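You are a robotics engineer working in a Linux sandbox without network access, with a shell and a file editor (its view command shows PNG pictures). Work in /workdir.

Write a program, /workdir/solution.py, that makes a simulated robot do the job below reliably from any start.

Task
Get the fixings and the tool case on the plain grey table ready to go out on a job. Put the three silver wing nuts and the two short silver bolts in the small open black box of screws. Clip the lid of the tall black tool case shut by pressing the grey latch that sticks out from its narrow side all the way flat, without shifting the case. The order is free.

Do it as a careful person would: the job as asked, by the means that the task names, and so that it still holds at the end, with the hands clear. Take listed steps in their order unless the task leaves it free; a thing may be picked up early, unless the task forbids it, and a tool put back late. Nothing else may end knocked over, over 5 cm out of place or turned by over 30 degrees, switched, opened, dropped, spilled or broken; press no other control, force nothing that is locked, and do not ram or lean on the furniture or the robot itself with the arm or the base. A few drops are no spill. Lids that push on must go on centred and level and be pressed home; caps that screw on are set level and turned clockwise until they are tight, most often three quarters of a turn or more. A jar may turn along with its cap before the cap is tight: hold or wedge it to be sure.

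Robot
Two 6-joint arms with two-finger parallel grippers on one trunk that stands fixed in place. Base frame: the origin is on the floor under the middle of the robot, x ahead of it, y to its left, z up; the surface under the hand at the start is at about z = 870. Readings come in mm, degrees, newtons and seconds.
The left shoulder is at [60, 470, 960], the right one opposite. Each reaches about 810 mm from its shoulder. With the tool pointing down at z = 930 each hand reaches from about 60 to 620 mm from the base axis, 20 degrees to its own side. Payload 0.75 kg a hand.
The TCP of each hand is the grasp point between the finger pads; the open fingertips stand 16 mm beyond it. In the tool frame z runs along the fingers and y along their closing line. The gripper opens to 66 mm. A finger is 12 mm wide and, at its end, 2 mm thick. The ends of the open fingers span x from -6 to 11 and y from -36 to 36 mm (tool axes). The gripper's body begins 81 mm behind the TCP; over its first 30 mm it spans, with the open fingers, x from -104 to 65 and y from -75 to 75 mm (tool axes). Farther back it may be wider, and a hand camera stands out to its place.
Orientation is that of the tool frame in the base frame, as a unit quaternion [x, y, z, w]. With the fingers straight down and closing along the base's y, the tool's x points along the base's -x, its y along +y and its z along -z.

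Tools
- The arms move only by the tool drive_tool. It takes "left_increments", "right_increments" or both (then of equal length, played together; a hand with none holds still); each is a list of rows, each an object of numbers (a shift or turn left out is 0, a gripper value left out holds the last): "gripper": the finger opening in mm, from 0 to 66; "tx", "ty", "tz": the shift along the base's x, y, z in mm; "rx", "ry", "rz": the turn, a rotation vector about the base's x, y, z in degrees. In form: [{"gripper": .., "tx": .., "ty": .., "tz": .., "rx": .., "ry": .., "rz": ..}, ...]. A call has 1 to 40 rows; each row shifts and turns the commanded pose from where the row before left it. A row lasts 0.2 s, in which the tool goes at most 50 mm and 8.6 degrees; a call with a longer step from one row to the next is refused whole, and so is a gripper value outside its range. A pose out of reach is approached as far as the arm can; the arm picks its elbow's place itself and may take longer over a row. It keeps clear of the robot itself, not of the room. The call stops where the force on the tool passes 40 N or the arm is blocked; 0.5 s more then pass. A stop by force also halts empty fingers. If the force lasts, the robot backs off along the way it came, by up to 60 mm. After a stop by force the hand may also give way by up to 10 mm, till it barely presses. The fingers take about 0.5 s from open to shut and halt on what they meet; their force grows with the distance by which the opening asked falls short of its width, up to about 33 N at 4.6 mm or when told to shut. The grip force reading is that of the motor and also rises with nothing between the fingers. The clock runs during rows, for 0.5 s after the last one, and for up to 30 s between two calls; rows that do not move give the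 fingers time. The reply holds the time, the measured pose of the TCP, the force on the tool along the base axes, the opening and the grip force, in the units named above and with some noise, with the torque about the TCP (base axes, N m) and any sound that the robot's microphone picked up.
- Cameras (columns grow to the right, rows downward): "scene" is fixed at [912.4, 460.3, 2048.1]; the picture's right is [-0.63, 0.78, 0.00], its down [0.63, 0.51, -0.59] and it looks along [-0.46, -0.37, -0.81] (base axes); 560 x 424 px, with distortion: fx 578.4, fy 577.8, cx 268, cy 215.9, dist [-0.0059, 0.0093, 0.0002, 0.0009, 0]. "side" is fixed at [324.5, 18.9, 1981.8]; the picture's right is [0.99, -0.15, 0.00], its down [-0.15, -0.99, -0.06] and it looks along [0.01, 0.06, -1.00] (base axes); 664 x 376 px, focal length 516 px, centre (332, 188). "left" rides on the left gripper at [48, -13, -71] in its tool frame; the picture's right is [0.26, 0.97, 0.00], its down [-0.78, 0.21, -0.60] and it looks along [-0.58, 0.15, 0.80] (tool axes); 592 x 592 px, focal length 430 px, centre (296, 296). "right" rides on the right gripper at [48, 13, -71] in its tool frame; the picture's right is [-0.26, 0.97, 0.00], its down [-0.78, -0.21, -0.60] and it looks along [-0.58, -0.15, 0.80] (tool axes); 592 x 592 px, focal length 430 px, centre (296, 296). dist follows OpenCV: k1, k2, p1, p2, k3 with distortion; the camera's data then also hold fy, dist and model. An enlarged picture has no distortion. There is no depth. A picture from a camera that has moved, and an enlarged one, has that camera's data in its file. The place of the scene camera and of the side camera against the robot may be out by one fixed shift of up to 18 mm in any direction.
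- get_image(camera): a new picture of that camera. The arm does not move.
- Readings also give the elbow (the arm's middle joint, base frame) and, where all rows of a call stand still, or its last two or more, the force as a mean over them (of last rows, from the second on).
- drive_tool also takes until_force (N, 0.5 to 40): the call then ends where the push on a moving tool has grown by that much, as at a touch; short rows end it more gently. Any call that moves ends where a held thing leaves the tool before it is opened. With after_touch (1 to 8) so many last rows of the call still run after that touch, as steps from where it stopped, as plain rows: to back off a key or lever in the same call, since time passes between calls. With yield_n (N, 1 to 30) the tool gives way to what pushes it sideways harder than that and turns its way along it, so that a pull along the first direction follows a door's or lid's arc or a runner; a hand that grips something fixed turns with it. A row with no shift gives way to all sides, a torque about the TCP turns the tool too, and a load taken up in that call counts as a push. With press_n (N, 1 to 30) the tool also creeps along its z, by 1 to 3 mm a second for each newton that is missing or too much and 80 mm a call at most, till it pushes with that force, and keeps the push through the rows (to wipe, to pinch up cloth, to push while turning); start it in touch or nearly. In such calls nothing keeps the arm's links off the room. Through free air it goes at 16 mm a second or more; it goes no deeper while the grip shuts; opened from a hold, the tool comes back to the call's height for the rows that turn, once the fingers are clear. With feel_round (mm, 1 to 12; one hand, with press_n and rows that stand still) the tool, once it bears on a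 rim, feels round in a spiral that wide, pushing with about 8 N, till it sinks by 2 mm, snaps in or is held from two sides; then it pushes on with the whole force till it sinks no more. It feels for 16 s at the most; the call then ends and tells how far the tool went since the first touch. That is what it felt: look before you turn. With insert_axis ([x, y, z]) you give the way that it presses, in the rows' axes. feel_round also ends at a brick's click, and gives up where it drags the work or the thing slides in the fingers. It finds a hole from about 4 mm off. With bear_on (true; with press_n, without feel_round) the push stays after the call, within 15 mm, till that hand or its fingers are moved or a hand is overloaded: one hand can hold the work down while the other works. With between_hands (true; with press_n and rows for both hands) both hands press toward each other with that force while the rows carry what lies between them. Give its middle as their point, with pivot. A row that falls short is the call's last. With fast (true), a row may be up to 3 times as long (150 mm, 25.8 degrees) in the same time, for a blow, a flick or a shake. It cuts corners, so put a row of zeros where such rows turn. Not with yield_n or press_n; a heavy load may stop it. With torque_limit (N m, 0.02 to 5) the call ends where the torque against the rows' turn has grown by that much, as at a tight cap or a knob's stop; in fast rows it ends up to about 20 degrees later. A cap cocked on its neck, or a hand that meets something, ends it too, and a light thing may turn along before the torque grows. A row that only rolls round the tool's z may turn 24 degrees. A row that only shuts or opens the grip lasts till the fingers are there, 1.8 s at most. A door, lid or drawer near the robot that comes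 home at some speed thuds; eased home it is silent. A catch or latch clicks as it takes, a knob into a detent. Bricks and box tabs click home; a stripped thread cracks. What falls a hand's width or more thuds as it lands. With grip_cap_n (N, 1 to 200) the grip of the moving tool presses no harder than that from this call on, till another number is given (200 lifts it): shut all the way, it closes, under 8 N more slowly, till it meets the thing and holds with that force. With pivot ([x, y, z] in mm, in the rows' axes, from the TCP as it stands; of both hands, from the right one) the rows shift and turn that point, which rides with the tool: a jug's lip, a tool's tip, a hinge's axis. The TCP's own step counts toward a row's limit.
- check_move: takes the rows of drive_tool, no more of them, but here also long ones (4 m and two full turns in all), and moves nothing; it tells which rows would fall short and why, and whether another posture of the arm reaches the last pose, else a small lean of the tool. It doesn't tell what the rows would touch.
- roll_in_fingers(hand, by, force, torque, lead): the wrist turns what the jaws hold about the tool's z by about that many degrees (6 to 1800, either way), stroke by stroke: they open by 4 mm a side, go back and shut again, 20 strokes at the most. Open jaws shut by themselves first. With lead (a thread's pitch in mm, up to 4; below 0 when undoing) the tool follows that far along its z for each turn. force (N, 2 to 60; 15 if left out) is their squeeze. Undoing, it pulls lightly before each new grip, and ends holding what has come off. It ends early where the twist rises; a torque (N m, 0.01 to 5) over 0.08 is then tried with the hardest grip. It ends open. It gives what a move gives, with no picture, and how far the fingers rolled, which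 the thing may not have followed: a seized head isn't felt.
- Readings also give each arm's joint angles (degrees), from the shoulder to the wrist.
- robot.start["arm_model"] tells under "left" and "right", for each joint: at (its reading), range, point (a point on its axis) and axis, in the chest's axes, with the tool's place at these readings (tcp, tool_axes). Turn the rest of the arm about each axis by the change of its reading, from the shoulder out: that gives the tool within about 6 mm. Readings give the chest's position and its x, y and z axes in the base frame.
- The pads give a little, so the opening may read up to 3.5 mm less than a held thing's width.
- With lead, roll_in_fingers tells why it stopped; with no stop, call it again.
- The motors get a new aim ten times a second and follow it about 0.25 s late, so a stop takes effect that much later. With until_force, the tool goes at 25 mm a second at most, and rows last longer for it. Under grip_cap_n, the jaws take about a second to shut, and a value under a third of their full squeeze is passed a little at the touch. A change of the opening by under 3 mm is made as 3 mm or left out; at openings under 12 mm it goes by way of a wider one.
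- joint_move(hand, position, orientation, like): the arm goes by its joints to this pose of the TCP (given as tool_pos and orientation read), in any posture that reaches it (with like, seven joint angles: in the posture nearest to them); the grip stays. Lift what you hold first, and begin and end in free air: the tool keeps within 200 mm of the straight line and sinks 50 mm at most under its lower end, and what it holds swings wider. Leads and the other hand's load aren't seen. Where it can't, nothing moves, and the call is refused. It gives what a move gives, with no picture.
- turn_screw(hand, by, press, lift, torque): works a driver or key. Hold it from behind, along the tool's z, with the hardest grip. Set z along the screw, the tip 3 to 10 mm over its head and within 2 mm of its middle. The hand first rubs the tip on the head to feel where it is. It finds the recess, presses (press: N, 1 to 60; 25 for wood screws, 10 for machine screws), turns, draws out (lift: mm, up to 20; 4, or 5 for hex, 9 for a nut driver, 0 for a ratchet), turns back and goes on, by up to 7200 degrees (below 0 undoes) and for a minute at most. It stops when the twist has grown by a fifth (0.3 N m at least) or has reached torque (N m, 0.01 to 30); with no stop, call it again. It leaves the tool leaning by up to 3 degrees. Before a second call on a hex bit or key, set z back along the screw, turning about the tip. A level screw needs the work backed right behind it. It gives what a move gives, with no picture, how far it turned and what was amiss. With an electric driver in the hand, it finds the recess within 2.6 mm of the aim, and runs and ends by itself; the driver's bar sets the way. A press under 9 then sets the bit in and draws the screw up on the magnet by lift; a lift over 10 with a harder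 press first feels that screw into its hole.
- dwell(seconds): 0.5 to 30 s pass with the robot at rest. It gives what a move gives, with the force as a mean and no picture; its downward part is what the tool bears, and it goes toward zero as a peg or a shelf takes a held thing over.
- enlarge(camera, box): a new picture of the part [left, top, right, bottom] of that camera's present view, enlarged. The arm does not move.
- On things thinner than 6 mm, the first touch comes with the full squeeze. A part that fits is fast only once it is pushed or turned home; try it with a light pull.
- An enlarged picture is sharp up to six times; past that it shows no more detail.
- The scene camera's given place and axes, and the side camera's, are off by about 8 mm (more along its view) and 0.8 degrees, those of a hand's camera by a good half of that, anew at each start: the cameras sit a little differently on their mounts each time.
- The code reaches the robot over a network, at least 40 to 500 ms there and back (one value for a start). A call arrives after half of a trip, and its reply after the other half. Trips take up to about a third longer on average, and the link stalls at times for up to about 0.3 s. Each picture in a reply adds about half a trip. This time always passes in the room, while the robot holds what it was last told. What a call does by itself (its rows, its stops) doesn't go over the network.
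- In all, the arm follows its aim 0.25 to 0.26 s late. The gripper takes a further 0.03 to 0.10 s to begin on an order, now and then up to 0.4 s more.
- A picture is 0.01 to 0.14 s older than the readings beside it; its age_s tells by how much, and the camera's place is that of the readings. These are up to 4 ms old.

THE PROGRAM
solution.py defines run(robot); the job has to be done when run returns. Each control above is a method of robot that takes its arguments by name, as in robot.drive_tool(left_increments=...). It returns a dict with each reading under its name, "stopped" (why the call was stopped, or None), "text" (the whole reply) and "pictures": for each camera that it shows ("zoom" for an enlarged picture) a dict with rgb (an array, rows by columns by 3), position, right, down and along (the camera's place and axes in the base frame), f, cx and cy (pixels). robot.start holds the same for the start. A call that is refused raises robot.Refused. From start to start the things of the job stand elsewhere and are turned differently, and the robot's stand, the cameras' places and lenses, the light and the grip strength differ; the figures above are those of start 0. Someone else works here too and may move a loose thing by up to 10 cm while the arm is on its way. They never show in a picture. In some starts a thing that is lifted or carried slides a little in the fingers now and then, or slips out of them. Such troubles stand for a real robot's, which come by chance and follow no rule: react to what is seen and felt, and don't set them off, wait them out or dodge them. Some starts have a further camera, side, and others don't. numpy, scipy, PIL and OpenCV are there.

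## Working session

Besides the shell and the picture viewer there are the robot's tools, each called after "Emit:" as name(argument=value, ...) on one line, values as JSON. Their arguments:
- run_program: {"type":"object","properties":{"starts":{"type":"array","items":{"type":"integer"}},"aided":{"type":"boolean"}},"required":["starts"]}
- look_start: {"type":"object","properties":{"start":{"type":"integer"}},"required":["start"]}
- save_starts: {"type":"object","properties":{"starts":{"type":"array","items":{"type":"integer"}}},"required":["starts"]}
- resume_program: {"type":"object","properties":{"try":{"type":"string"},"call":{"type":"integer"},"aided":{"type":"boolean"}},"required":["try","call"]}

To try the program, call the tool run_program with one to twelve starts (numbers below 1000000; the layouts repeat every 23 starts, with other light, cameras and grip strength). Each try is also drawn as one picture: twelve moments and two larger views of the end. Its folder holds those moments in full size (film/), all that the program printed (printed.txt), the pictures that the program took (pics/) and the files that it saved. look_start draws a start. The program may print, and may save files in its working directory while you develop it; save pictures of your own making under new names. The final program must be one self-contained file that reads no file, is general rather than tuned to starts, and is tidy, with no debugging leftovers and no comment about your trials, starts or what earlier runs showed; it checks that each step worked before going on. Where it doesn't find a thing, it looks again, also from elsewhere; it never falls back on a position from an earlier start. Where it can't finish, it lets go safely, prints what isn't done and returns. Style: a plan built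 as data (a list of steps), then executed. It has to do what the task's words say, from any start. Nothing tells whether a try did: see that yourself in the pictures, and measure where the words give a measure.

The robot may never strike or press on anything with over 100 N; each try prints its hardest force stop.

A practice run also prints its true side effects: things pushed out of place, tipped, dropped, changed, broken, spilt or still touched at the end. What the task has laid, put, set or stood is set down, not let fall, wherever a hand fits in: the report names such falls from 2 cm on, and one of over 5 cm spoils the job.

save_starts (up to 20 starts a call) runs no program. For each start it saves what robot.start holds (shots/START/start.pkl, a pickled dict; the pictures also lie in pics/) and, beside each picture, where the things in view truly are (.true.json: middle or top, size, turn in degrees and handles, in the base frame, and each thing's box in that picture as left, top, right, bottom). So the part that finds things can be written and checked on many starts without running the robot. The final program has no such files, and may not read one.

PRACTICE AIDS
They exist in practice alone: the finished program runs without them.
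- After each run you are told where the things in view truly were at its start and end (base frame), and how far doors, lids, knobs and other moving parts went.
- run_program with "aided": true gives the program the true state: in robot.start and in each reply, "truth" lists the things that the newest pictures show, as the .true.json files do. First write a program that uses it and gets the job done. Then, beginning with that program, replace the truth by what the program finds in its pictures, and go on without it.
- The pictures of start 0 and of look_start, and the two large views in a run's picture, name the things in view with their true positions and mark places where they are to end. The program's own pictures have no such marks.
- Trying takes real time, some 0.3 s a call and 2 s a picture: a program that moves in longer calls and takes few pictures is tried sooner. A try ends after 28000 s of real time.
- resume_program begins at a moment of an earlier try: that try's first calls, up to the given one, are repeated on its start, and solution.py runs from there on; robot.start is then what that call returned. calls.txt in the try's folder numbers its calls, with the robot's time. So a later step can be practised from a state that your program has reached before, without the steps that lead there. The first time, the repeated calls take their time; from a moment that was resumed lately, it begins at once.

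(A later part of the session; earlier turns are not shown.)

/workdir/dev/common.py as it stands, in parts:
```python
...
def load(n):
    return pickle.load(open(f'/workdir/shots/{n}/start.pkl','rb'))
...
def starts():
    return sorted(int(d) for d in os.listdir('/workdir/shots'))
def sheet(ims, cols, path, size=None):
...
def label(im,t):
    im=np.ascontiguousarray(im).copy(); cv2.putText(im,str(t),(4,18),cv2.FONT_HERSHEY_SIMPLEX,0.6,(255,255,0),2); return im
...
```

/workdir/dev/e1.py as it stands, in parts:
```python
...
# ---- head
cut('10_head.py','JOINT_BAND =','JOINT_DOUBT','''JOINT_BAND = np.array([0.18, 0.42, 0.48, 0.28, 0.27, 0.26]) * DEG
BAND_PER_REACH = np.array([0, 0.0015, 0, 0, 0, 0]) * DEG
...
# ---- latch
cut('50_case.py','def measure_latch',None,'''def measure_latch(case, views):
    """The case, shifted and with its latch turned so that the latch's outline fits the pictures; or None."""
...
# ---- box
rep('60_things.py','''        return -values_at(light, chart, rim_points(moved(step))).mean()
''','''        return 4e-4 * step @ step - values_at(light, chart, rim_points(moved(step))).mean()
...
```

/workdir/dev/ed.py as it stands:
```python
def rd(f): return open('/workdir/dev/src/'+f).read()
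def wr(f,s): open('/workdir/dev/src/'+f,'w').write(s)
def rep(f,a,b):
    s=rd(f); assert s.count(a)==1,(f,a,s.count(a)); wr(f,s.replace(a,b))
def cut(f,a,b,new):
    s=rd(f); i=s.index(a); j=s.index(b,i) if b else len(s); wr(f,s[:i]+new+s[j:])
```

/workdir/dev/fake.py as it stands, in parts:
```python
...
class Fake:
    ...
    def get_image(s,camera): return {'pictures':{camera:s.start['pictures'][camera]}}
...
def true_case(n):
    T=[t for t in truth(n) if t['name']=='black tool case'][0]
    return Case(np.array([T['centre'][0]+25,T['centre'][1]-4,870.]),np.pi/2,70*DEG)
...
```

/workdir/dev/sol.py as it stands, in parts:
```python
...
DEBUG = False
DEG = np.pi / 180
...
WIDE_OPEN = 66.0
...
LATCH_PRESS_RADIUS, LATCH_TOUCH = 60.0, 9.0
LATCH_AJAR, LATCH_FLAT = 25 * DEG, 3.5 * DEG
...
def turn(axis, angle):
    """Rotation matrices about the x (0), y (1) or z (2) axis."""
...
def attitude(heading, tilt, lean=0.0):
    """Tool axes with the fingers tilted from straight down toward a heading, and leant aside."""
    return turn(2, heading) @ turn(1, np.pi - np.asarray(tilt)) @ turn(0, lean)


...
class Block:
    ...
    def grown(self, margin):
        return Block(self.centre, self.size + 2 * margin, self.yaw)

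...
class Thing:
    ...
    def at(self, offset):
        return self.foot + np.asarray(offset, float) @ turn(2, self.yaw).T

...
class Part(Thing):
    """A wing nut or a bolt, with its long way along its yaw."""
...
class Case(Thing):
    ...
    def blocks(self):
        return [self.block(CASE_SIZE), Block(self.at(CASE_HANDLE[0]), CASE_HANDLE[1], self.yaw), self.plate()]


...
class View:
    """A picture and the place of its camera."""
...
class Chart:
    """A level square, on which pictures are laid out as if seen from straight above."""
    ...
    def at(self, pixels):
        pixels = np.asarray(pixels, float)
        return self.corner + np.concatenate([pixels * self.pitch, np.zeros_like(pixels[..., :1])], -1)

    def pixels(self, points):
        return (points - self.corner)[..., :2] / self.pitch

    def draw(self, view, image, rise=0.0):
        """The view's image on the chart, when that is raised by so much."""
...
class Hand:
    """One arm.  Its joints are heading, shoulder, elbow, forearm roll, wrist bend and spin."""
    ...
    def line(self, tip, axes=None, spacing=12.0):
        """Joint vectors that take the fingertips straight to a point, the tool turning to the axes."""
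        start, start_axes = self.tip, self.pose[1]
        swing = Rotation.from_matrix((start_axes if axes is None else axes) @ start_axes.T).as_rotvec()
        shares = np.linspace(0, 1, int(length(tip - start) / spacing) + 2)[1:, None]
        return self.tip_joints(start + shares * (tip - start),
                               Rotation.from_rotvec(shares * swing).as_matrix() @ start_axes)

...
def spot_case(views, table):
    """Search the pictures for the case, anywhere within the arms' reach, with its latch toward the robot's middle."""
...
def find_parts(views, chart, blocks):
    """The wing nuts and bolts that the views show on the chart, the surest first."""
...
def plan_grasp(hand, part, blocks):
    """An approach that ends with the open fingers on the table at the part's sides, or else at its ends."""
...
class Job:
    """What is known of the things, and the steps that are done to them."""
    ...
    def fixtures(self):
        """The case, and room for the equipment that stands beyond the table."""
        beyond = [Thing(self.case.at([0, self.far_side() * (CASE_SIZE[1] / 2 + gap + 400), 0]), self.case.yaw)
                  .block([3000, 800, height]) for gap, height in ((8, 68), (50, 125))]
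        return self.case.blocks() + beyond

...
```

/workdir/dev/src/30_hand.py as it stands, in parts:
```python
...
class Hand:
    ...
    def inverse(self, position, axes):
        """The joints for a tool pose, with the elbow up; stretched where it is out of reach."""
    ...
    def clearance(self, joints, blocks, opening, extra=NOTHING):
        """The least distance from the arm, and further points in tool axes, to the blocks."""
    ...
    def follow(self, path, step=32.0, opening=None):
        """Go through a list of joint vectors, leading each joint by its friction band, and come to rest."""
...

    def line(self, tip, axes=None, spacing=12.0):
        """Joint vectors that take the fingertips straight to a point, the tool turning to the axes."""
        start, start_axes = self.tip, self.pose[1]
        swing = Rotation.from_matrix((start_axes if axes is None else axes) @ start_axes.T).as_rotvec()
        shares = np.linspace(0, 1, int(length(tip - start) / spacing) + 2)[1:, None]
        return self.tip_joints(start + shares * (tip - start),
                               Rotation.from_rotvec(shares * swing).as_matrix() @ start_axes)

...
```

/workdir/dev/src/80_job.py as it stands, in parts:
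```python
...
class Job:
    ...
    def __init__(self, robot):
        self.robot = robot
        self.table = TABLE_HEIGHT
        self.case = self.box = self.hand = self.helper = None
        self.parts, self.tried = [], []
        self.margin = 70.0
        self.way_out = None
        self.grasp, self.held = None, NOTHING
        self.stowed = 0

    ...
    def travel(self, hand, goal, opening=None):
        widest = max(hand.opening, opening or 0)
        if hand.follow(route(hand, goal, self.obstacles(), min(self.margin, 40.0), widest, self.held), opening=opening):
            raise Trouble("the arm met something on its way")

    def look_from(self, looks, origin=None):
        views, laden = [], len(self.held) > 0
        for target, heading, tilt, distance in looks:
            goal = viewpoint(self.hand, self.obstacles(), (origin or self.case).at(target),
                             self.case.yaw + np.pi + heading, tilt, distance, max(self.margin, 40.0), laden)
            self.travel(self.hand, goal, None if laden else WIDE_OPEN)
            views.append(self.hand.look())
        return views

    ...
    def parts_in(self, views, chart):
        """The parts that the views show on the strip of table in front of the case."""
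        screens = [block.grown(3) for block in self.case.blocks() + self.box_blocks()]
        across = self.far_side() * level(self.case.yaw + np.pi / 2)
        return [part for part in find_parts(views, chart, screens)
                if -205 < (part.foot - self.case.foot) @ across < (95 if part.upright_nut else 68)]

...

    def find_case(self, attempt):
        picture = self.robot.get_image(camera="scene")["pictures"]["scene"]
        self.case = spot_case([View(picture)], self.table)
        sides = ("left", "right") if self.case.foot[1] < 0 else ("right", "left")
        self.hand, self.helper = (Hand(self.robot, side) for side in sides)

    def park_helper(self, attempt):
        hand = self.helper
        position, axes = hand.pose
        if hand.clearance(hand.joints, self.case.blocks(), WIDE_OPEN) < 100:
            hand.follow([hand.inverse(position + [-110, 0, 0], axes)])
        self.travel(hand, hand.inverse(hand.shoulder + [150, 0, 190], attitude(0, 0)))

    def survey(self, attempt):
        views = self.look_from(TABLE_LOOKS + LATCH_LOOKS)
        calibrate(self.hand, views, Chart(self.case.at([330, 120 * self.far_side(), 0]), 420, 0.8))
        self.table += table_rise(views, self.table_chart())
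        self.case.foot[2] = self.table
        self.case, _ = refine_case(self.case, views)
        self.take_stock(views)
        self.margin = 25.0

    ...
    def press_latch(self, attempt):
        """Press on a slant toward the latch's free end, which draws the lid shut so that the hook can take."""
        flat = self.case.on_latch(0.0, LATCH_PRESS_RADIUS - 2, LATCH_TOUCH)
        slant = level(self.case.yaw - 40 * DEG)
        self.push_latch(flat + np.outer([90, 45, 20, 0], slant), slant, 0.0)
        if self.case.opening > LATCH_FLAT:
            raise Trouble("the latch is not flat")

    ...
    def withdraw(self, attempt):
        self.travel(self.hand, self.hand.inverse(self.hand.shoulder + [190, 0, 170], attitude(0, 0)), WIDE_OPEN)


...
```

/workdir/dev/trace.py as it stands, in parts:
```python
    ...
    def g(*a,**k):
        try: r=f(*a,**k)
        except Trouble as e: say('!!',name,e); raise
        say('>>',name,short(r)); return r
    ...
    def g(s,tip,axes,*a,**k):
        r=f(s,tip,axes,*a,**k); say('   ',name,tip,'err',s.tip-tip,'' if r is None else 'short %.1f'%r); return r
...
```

View /workdir/view/a.png

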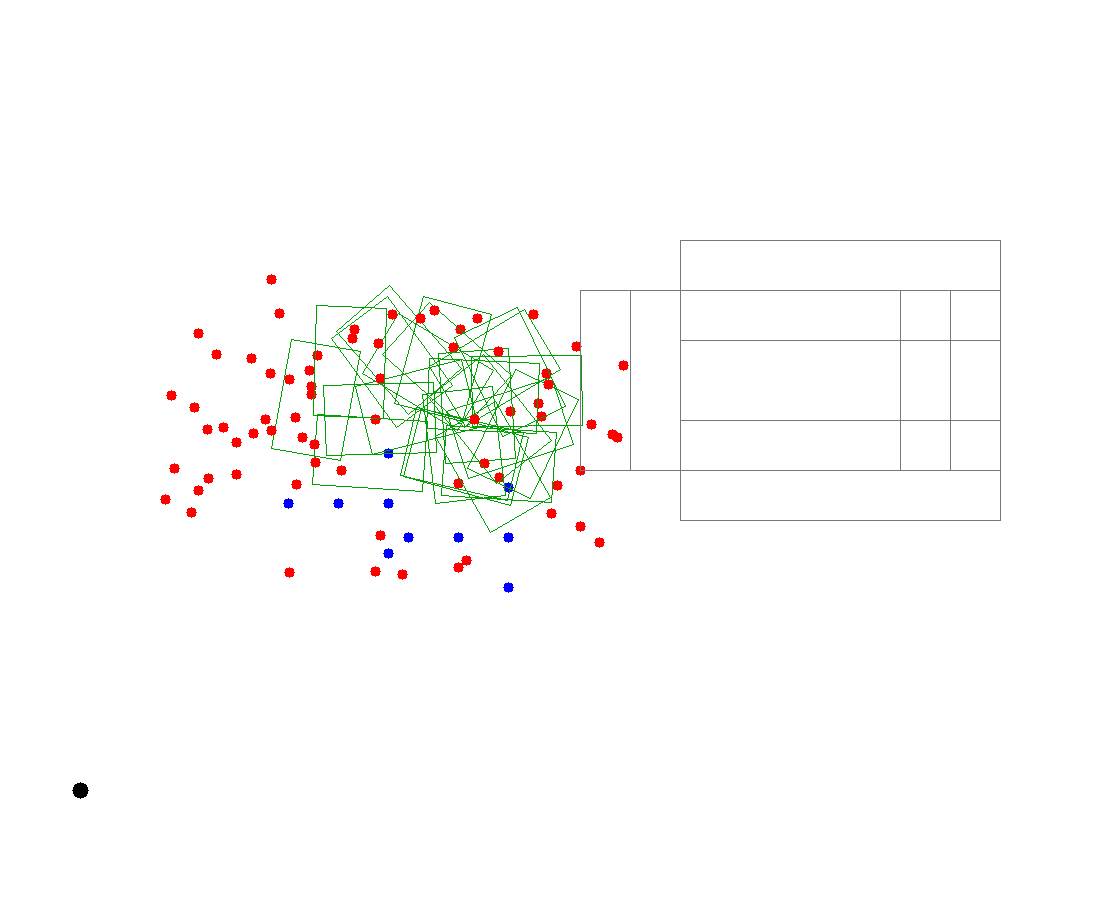

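```bash
cd /workdir/dev; cat > t_tab.py <<'E'
from fake import *
ims=[]
for n in (0,4,9,16):
    s=load(n); c=true_case(n); v=View(s['pictures']['scene']); ch=Chart(c.at([400,40,0]),420,1.5)
    im=np.ascontiguousarray(ch.draw(v,v.rgb))
    q=np.array([ch.pixels(c.at([a,b,0])) for a,b in((130,205),(710,205),(710,-95),(130,-95))]).astype(np.int32)
    cv2.polylines(im,[q],True,(255,0,0)); ims.append(label(im,n))
sheet(ims,2,'/workdir/view/a.png')
E
python3 t_tab.py
```

```text
(no output)
```

View /workdir/view/a.png

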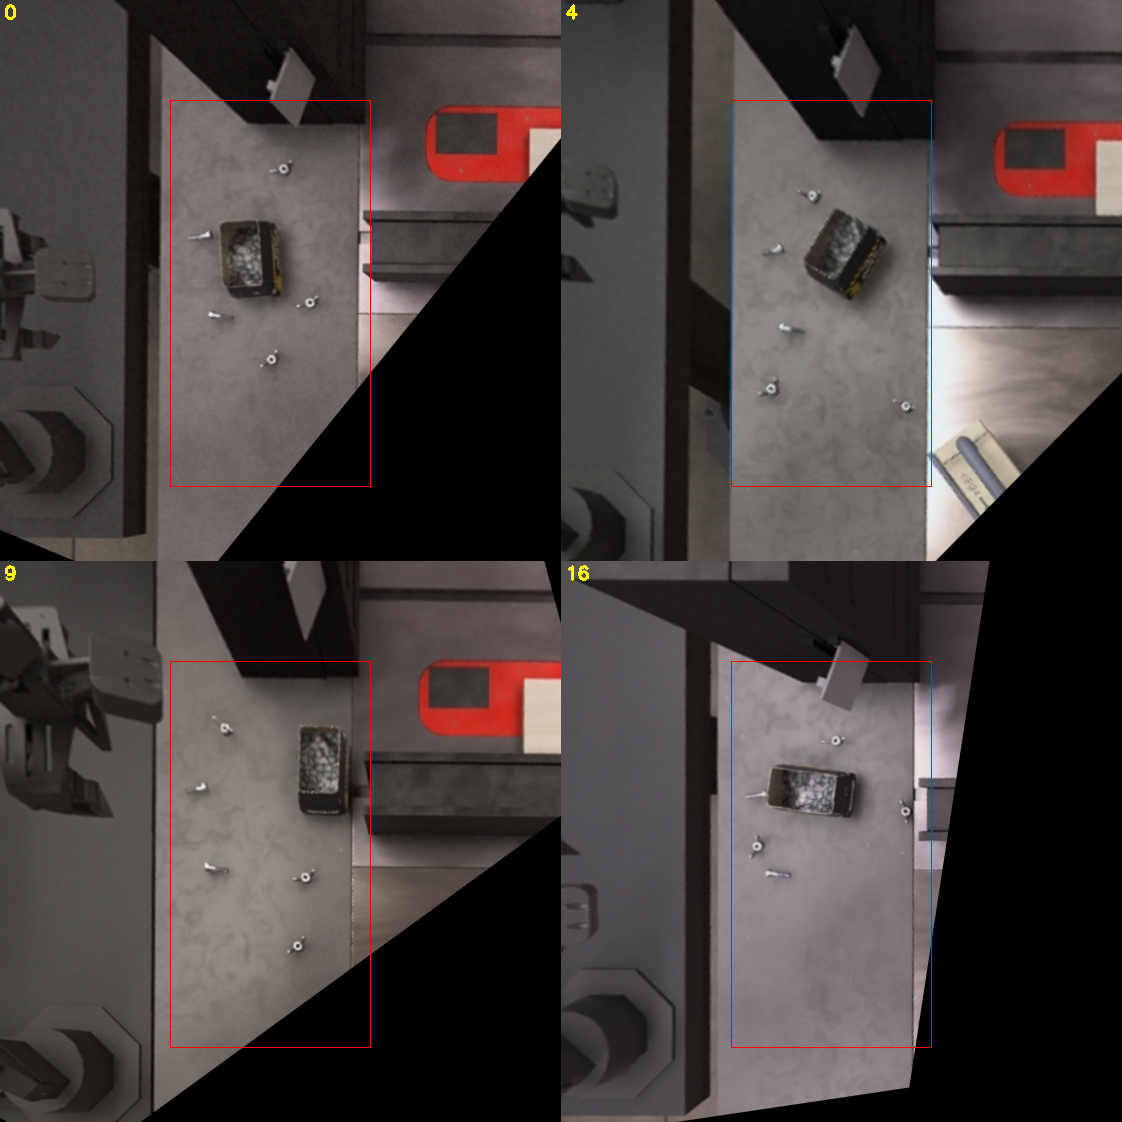

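```bash
cd /workdir/dev; cat > t_map2.py <<'E'
from fake import *
import sys,time
for n in map(int,sys.argv[1:]):
    f=Fake(n); j=Job(f); j.hand=h=Hand(f,'left'); j.case=true_case(n); j.case.opening=0.; print('case',j.case.foot)
    bl=[b.grown(3) for b in j.fixtures()]
    for along in (185,200,220,250,300,400,550,680):
        out=[]
        for across in (-195,-130,-65,0,35,70):
            s=''
            for yaw in (0,45,90,135):
                p=Part(j.case.foot+[across,along,0],yaw*DEG,1,True)
                try: g=plan_grasp(h,p,bl); s+='.' if g.opening<45 else 'e'
                except Trouble: s+='X'
            out.append(s)
        print('%4d'%along,*out,flush=True)
E
(python3 t_map2.py 0 7 3 > a.txt &  python3 t_map2.py 9 4 > b.txt; wait); cat a.txt b.txt
```

```text
case [ 470. -190.  870.]
 185 .... .... e... e... e... .X..
 200 .... .... .... .... .... .e..
 220 .... .... .... .... .... .e..
 250 .... .... .... .... .... ....
 300 .... .... .... .... .... ..e.
 400 .... .... .... .... .... ..e.
 550 .... .... .... .... .... ..e.
 680 .... .... .... .... .... ..e.
case [ 470. -240.  870.]
 185 .... .... e... e... e... .X..
 200 .... .... .... .... .... .e..
 220 .... .... .... .... .e.. .e..
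 250 .... .... .... .... .e.. ....
 300 .... .... .... .... .... ..e.
 400 .... .... .... .... .... ..e.
 550 .... .... .... .... .... ..e.
 680 .... .... .... .... .... ..e.
case [ 470. -290.  870.]
 185 .... .... e... .... .X.. XXXX
 200 .... .... .... .... .e.. .X..
 220 .... .... .... .... .e.. .e..
 250 .... .... .... .... .e.. .e..
 300 .... .... .... .... .... ....
 400 .... .... .... .... .... ..e.
 550 .... .... .... .... .... ..e.
 680 .... .... .... .... .... ..e.
case [ 420. -290.  870.]
 185 .... .... e... e... .... .X..
 200 .... .... .... .... .e.. .e..
 220 .... .... .... .... .e.. .e..
 250 .... .... .... .... .... ....
 300 .... .... .... .... .... ..e.
 400 .... .... .... .... .... ..e.
 550 .... .... .... .... .... ..e.
 680 .... .... .... .... .... ..e.
case [ 520. -290.  870.]
 185 .... .... .... .X.. XXXX XXXX
 200 .... .... .... .e.. XXXX XXXX
 220 .... .... .... .e.. .e.. XXXX
 250 .... .... .... .e.. .e.. .X..
 300 .... .... .... .... .... ....
 400 .... .... .... .... .... ....
 550 .... .... .... .... .... ..e.
 680 .... .... .... .... .... ..e.
```

```bash
cd /workdir/dev; cat ed.py; cp -r src src_021; python3 - <<'E'
from ed import *
f='src/80_job.py'
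rep(f,'''        self.case = self.box = self.hand = self.helper = None
''','''        self.hands = Hand(robot, "left"), Hand(robot, "right")
        self.case = self.box = self.hand = self.helper = None
''')
cut(f,'    def find_case(self, attempt):','    def survey(self, attempt):','''    def find_case(self, attempt):
        if attempt:
            for hand in self.hands:
                hand.draw_back()
        cameras = [camera for camera in ("scene", "side") if camera in self.robot.start["pictures"]]
        self.case = spot_case([View(self.robot.get_image(camera=camera)["pictures"][camera]) for camera in cameras],
                              self.table)
        self.hand, self.helper = self.hands if self.case.foot[1] < 0 else self.hands[::-1]

    def park_helper(self, attempt):
        if self.helper.clearance(self.helper.joints, self.case.blocks(), WIDE_OPEN) < 100:
            self.helper.draw_back()
        self.park(self.helper)

''')
rep(f,'''    def survey(self, attempt):
''','''    def survey(self, attempt):
        if attempt:
            self.park(self.hand)
            self.find_case(0)
''')
rep(f,'''    def look_from(self, looks, origin=None):''','''    def park(self, hand):
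        self.travel(hand, hand.inverse(hand.shoulder + [PARKING_REACH, 0, 190], attitude(0, 0)), WIDE_OPEN)

    def look_from(self, looks, origin=None):''')
rep(f,'''        self.travel(self.hand, self.hand.inverse(self.hand.shoulder + [190, 0, 170], attitude(0, 0)), WIDE_OPEN)
''','''        self.park(self.hand)
''')
rep(f,'[PARKING_REACH, 0, 190]','[150, 0, 190]')
rep(f,'LATCH_PRESS_RADIUS - 2, LATCH_TOUCH)','LATCH_PRESS_RADIUS - 2, LATCH_TOUCH - 2 * attempt)')
rep(f,'if self.case.opening > LATCH_FLAT:','if self.case.opening > LATCH_FLAT + attempt * DEG:')
rep(f,'''        return [part for part in find_parts(views, chart, screens)
                if -205 < (part.foot - self.case.foot) @ across < (95 if part.upright_nut else 68)]''',
'''        return [part for part in find_parts(views, chart, screens)
                if -205 < (part.foot - self.case.foot) @ across < (95 if part.upright_nut else 68)]''')
f='src/30_hand.py'
rep(f,'''    def line(self, tip, axes=None, spacing=12.0):''','''    def draw_back(self):
        """Draw the hand toward the robot, keeping its height and its turn."""
        position, axes = self.pose
        self.follow([self.inverse(position - [min(position[0] - self.shoulder[0] - 110, 110), 0, 0], axes)])

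    def line(self, tip, axes=None, spacing=12.0):''')
E
grep -n "def find_case" -A32 src/80_job.py; python3 - <<'E'
import sys; sys.path.insert(0,'/workdir/dev')
from common import *
P=np.array([load(n)['right_tool_pos']+load(n)['left_tool_pos'] for n in starts()]); print(P.min(0),P.max(0))
print([n for n in starts() if 'side' not in load(n)['pictures']])
E
```

```text
def rd(f): return open('/workdir/dev/src/'+f).read()
def wr(f,s): open('/workdir/dev/src/'+f,'w').write(s)
def rep(f,a,b):
    s=rd(f); assert s.count(a)==1,(f,a,s.count(a)); wr(f,s.replace(a,b))
def cut(f,a,b,new):
    s=rd(f); i=s.index(a); j=s.index(b,i) if b else len(s); wr(f,s[:i]+new+s[j:])
126:    def find_case(self, attempt):
127-        picture = self.robot.get_image(camera="scene")["pictures"]["scene"]
128-        self.case = spot_case([View(picture)], self.table)
129-        sides = ("left", "right") if self.case.foot[1] < 0 else ("right", "left")
130-        self.hand, self.helper = (Hand(self.robot, side) for side in sides)
131-
132-    def park_helper(self, attempt):
133-        hand = self.helper
134-        position, axes = hand.pose
135-        if hand.clearance(hand.joints, self.case.blocks(), WIDE_OPEN) < 100:
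136-            hand.follow([hand.inverse(position + [-110, 0, 0], axes)])
137-        self.travel(hand, hand.inverse(hand.shoulder + [150, 0, 190], attitude(0, 0)))
138-
139-    def survey(self, attempt):
140-        views = self.look_from(TABLE_LOOKS + LATCH_LOOKS)
141-        calibrate(self.hand, views, Chart(self.case.at([330, 120 * self.far_side(), 0]), 420, 0.8))
142-        self.table += table_rise(views, self.table_chart())
143-        self.case.foot[2] = self.table
144-        self.case, _ = refine_case(self.case, views)
145-        self.take_stock(views)
146-        self.margin = 25.0
147-
148-    def push_latch(self, tips, retreat, opening):
149-        """Push through points, of which the first two lie in free air; then draw back and measure the latch."""
150-        hand = self.hand
151-        axes = plan_push(hand, self.case, tips)
152-        self.travel(hand, hand.tip_joints(tips[0], axes), 0.0)
153-        self.way_out = tips[0], axes
154-        hand.go(tips[1], axes)
155-        for stretch in (tips[2:], tips[-1:], tips[-1:]):
156-            stopped = hand.follow(hand.tip_joints(stretch, axes), step=5.0)
157-            self.way_out = hand.tip + 60 * retreat, axes
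158-            if stopped:
[ 268.2 -552.8 1157.6  254.6  111.3 1176.3] [ 300.8 -101.3 1176.6  313.7  311.6 1205.4]
[]Traceback (most recent call last):
  File "<stdin>", line 3, in <module>
  File "/workdir/dev/ed.py", line 4, in rep
    s=rd(f); assert s.count(a)==1,(f,a,s.count(a)); wr(f,s.replace(a,b))
  File "/workdir/dev/ed.py", line 1, in rd
    def rd(f): return open('/workdir/dev/src/'+f).read()
                      ~~~~^^^^^^^^^^^^^^^^^^^^^^^
FileNotFoundError: [Errno 2] No such file or directory: '/workdir/dev/src/src/80_job.py'
```

```bash
cd /workdir/dev; python3 - <<'E'
from ed import *
f='80_job.py'
rep(f,'''        self.case = self.box = self.hand = self.helper = None
''','''        self.hands = Hand(robot, "left"), Hand(robot, "right")
        self.case = self.box = self.hand = self.helper = None
''')
cut(f,'    def find_case(self, attempt):','    def survey(self, attempt):','''    def find_case(self, attempt):
        """Look with the scene camera; the second time with the hands drawn back, and from the side as well."""
        cameras = ["scene"]
        if attempt:
            cameras += {"side"} & set(self.robot.start["pictures"])
            for hand in self.hands:
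                hand.draw_back()
        views = [View(self.robot.get_image(camera=camera)["pictures"][camera]) for camera in cameras]
        self.case = spot_case(views, self.table)
        self.hand, self.helper = self.hands if self.case.foot[1] < 0 else self.hands[::-1]

    def park_helper(self, attempt):
        if self.helper.clearance(self.helper.joints, self.case.blocks(), WIDE_OPEN) < 100:
            self.helper.draw_back()
        self.park(self.helper)

''')
rep(f,'''    def survey(self, attempt):
''','''    def survey(self, attempt):
        if attempt:
            self.park(self.hand)
            self.find_case(attempt)
''')
rep(f,'''    def look_from(self, looks, origin=None):''','''    def park(self, hand):
        self.travel(hand, hand.inverse(hand.shoulder + [150, 0, 190], attitude(0, 0)), WIDE_OPEN)

    def look_from(self, looks, origin=None):''')
rep(f,'''        self.travel(self.hand, self.hand.inverse(self.hand.shoulder + [190, 0, 170], attitude(0, 0)), WIDE_OPEN)
''','''        self.park(self.hand)
''')
rep(f,'LATCH_PRESS_RADIUS - 2, LATCH_TOUCH)','LATCH_PRESS_RADIUS - 2, LATCH_TOUCH - 2 * attempt)')
rep(f,'if self.case.opening > LATCH_FLAT:','if self.case.opening > LATCH_FLAT + attempt * DEG:')
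f='30_hand.py'
rep(f,'''    def line(self, tip, axes=None, spacing=12.0):''','''    def draw_back(self):
        """Draw the hand toward the robot, keeping its height and its turn."""
        position, axes = self.pose
        position[0] = max(position[0] - 110, self.shoulder[0] + 100)
        self.follow([self.inverse(position, axes)])

    def line(self, tip, axes, spacing=12.0):''')
rep(f,"Rotation.from_matrix((start_axes if axes is None else axes) @ start_axes.T)","Rotation.from_matrix(axes @ start_axes.T)")
# remove the debugging leftovers
import re
for f in ('10_head.py','40_calib.py','50_case.py','60_things.py'):
    wr(f,''.join(l for l in rd(f).splitlines(True) if 'DEBUG' not in l))
E
grep -n "DEBUG" src/*.py; grep -n "\.line(" src/*.py; python3 build.py devtail trace exp_full; python3 -m pyflakes sol.py 2>&1 | head; awk 'length>120{print FILENAME": "FNR}' sol.py
```

```text
src/30_hand.py:228:        if self.follow(self.line(tip, axes), step):
src/30_hand.py:236:            if self.follow(self.line(tip - rest * way, axes), step=4.0) or self.pressure > 4:
src/30_hand.py:240:                self.follow(self.line(tip, axes), step=4.0)
python3.13: No module named pyflakes
```

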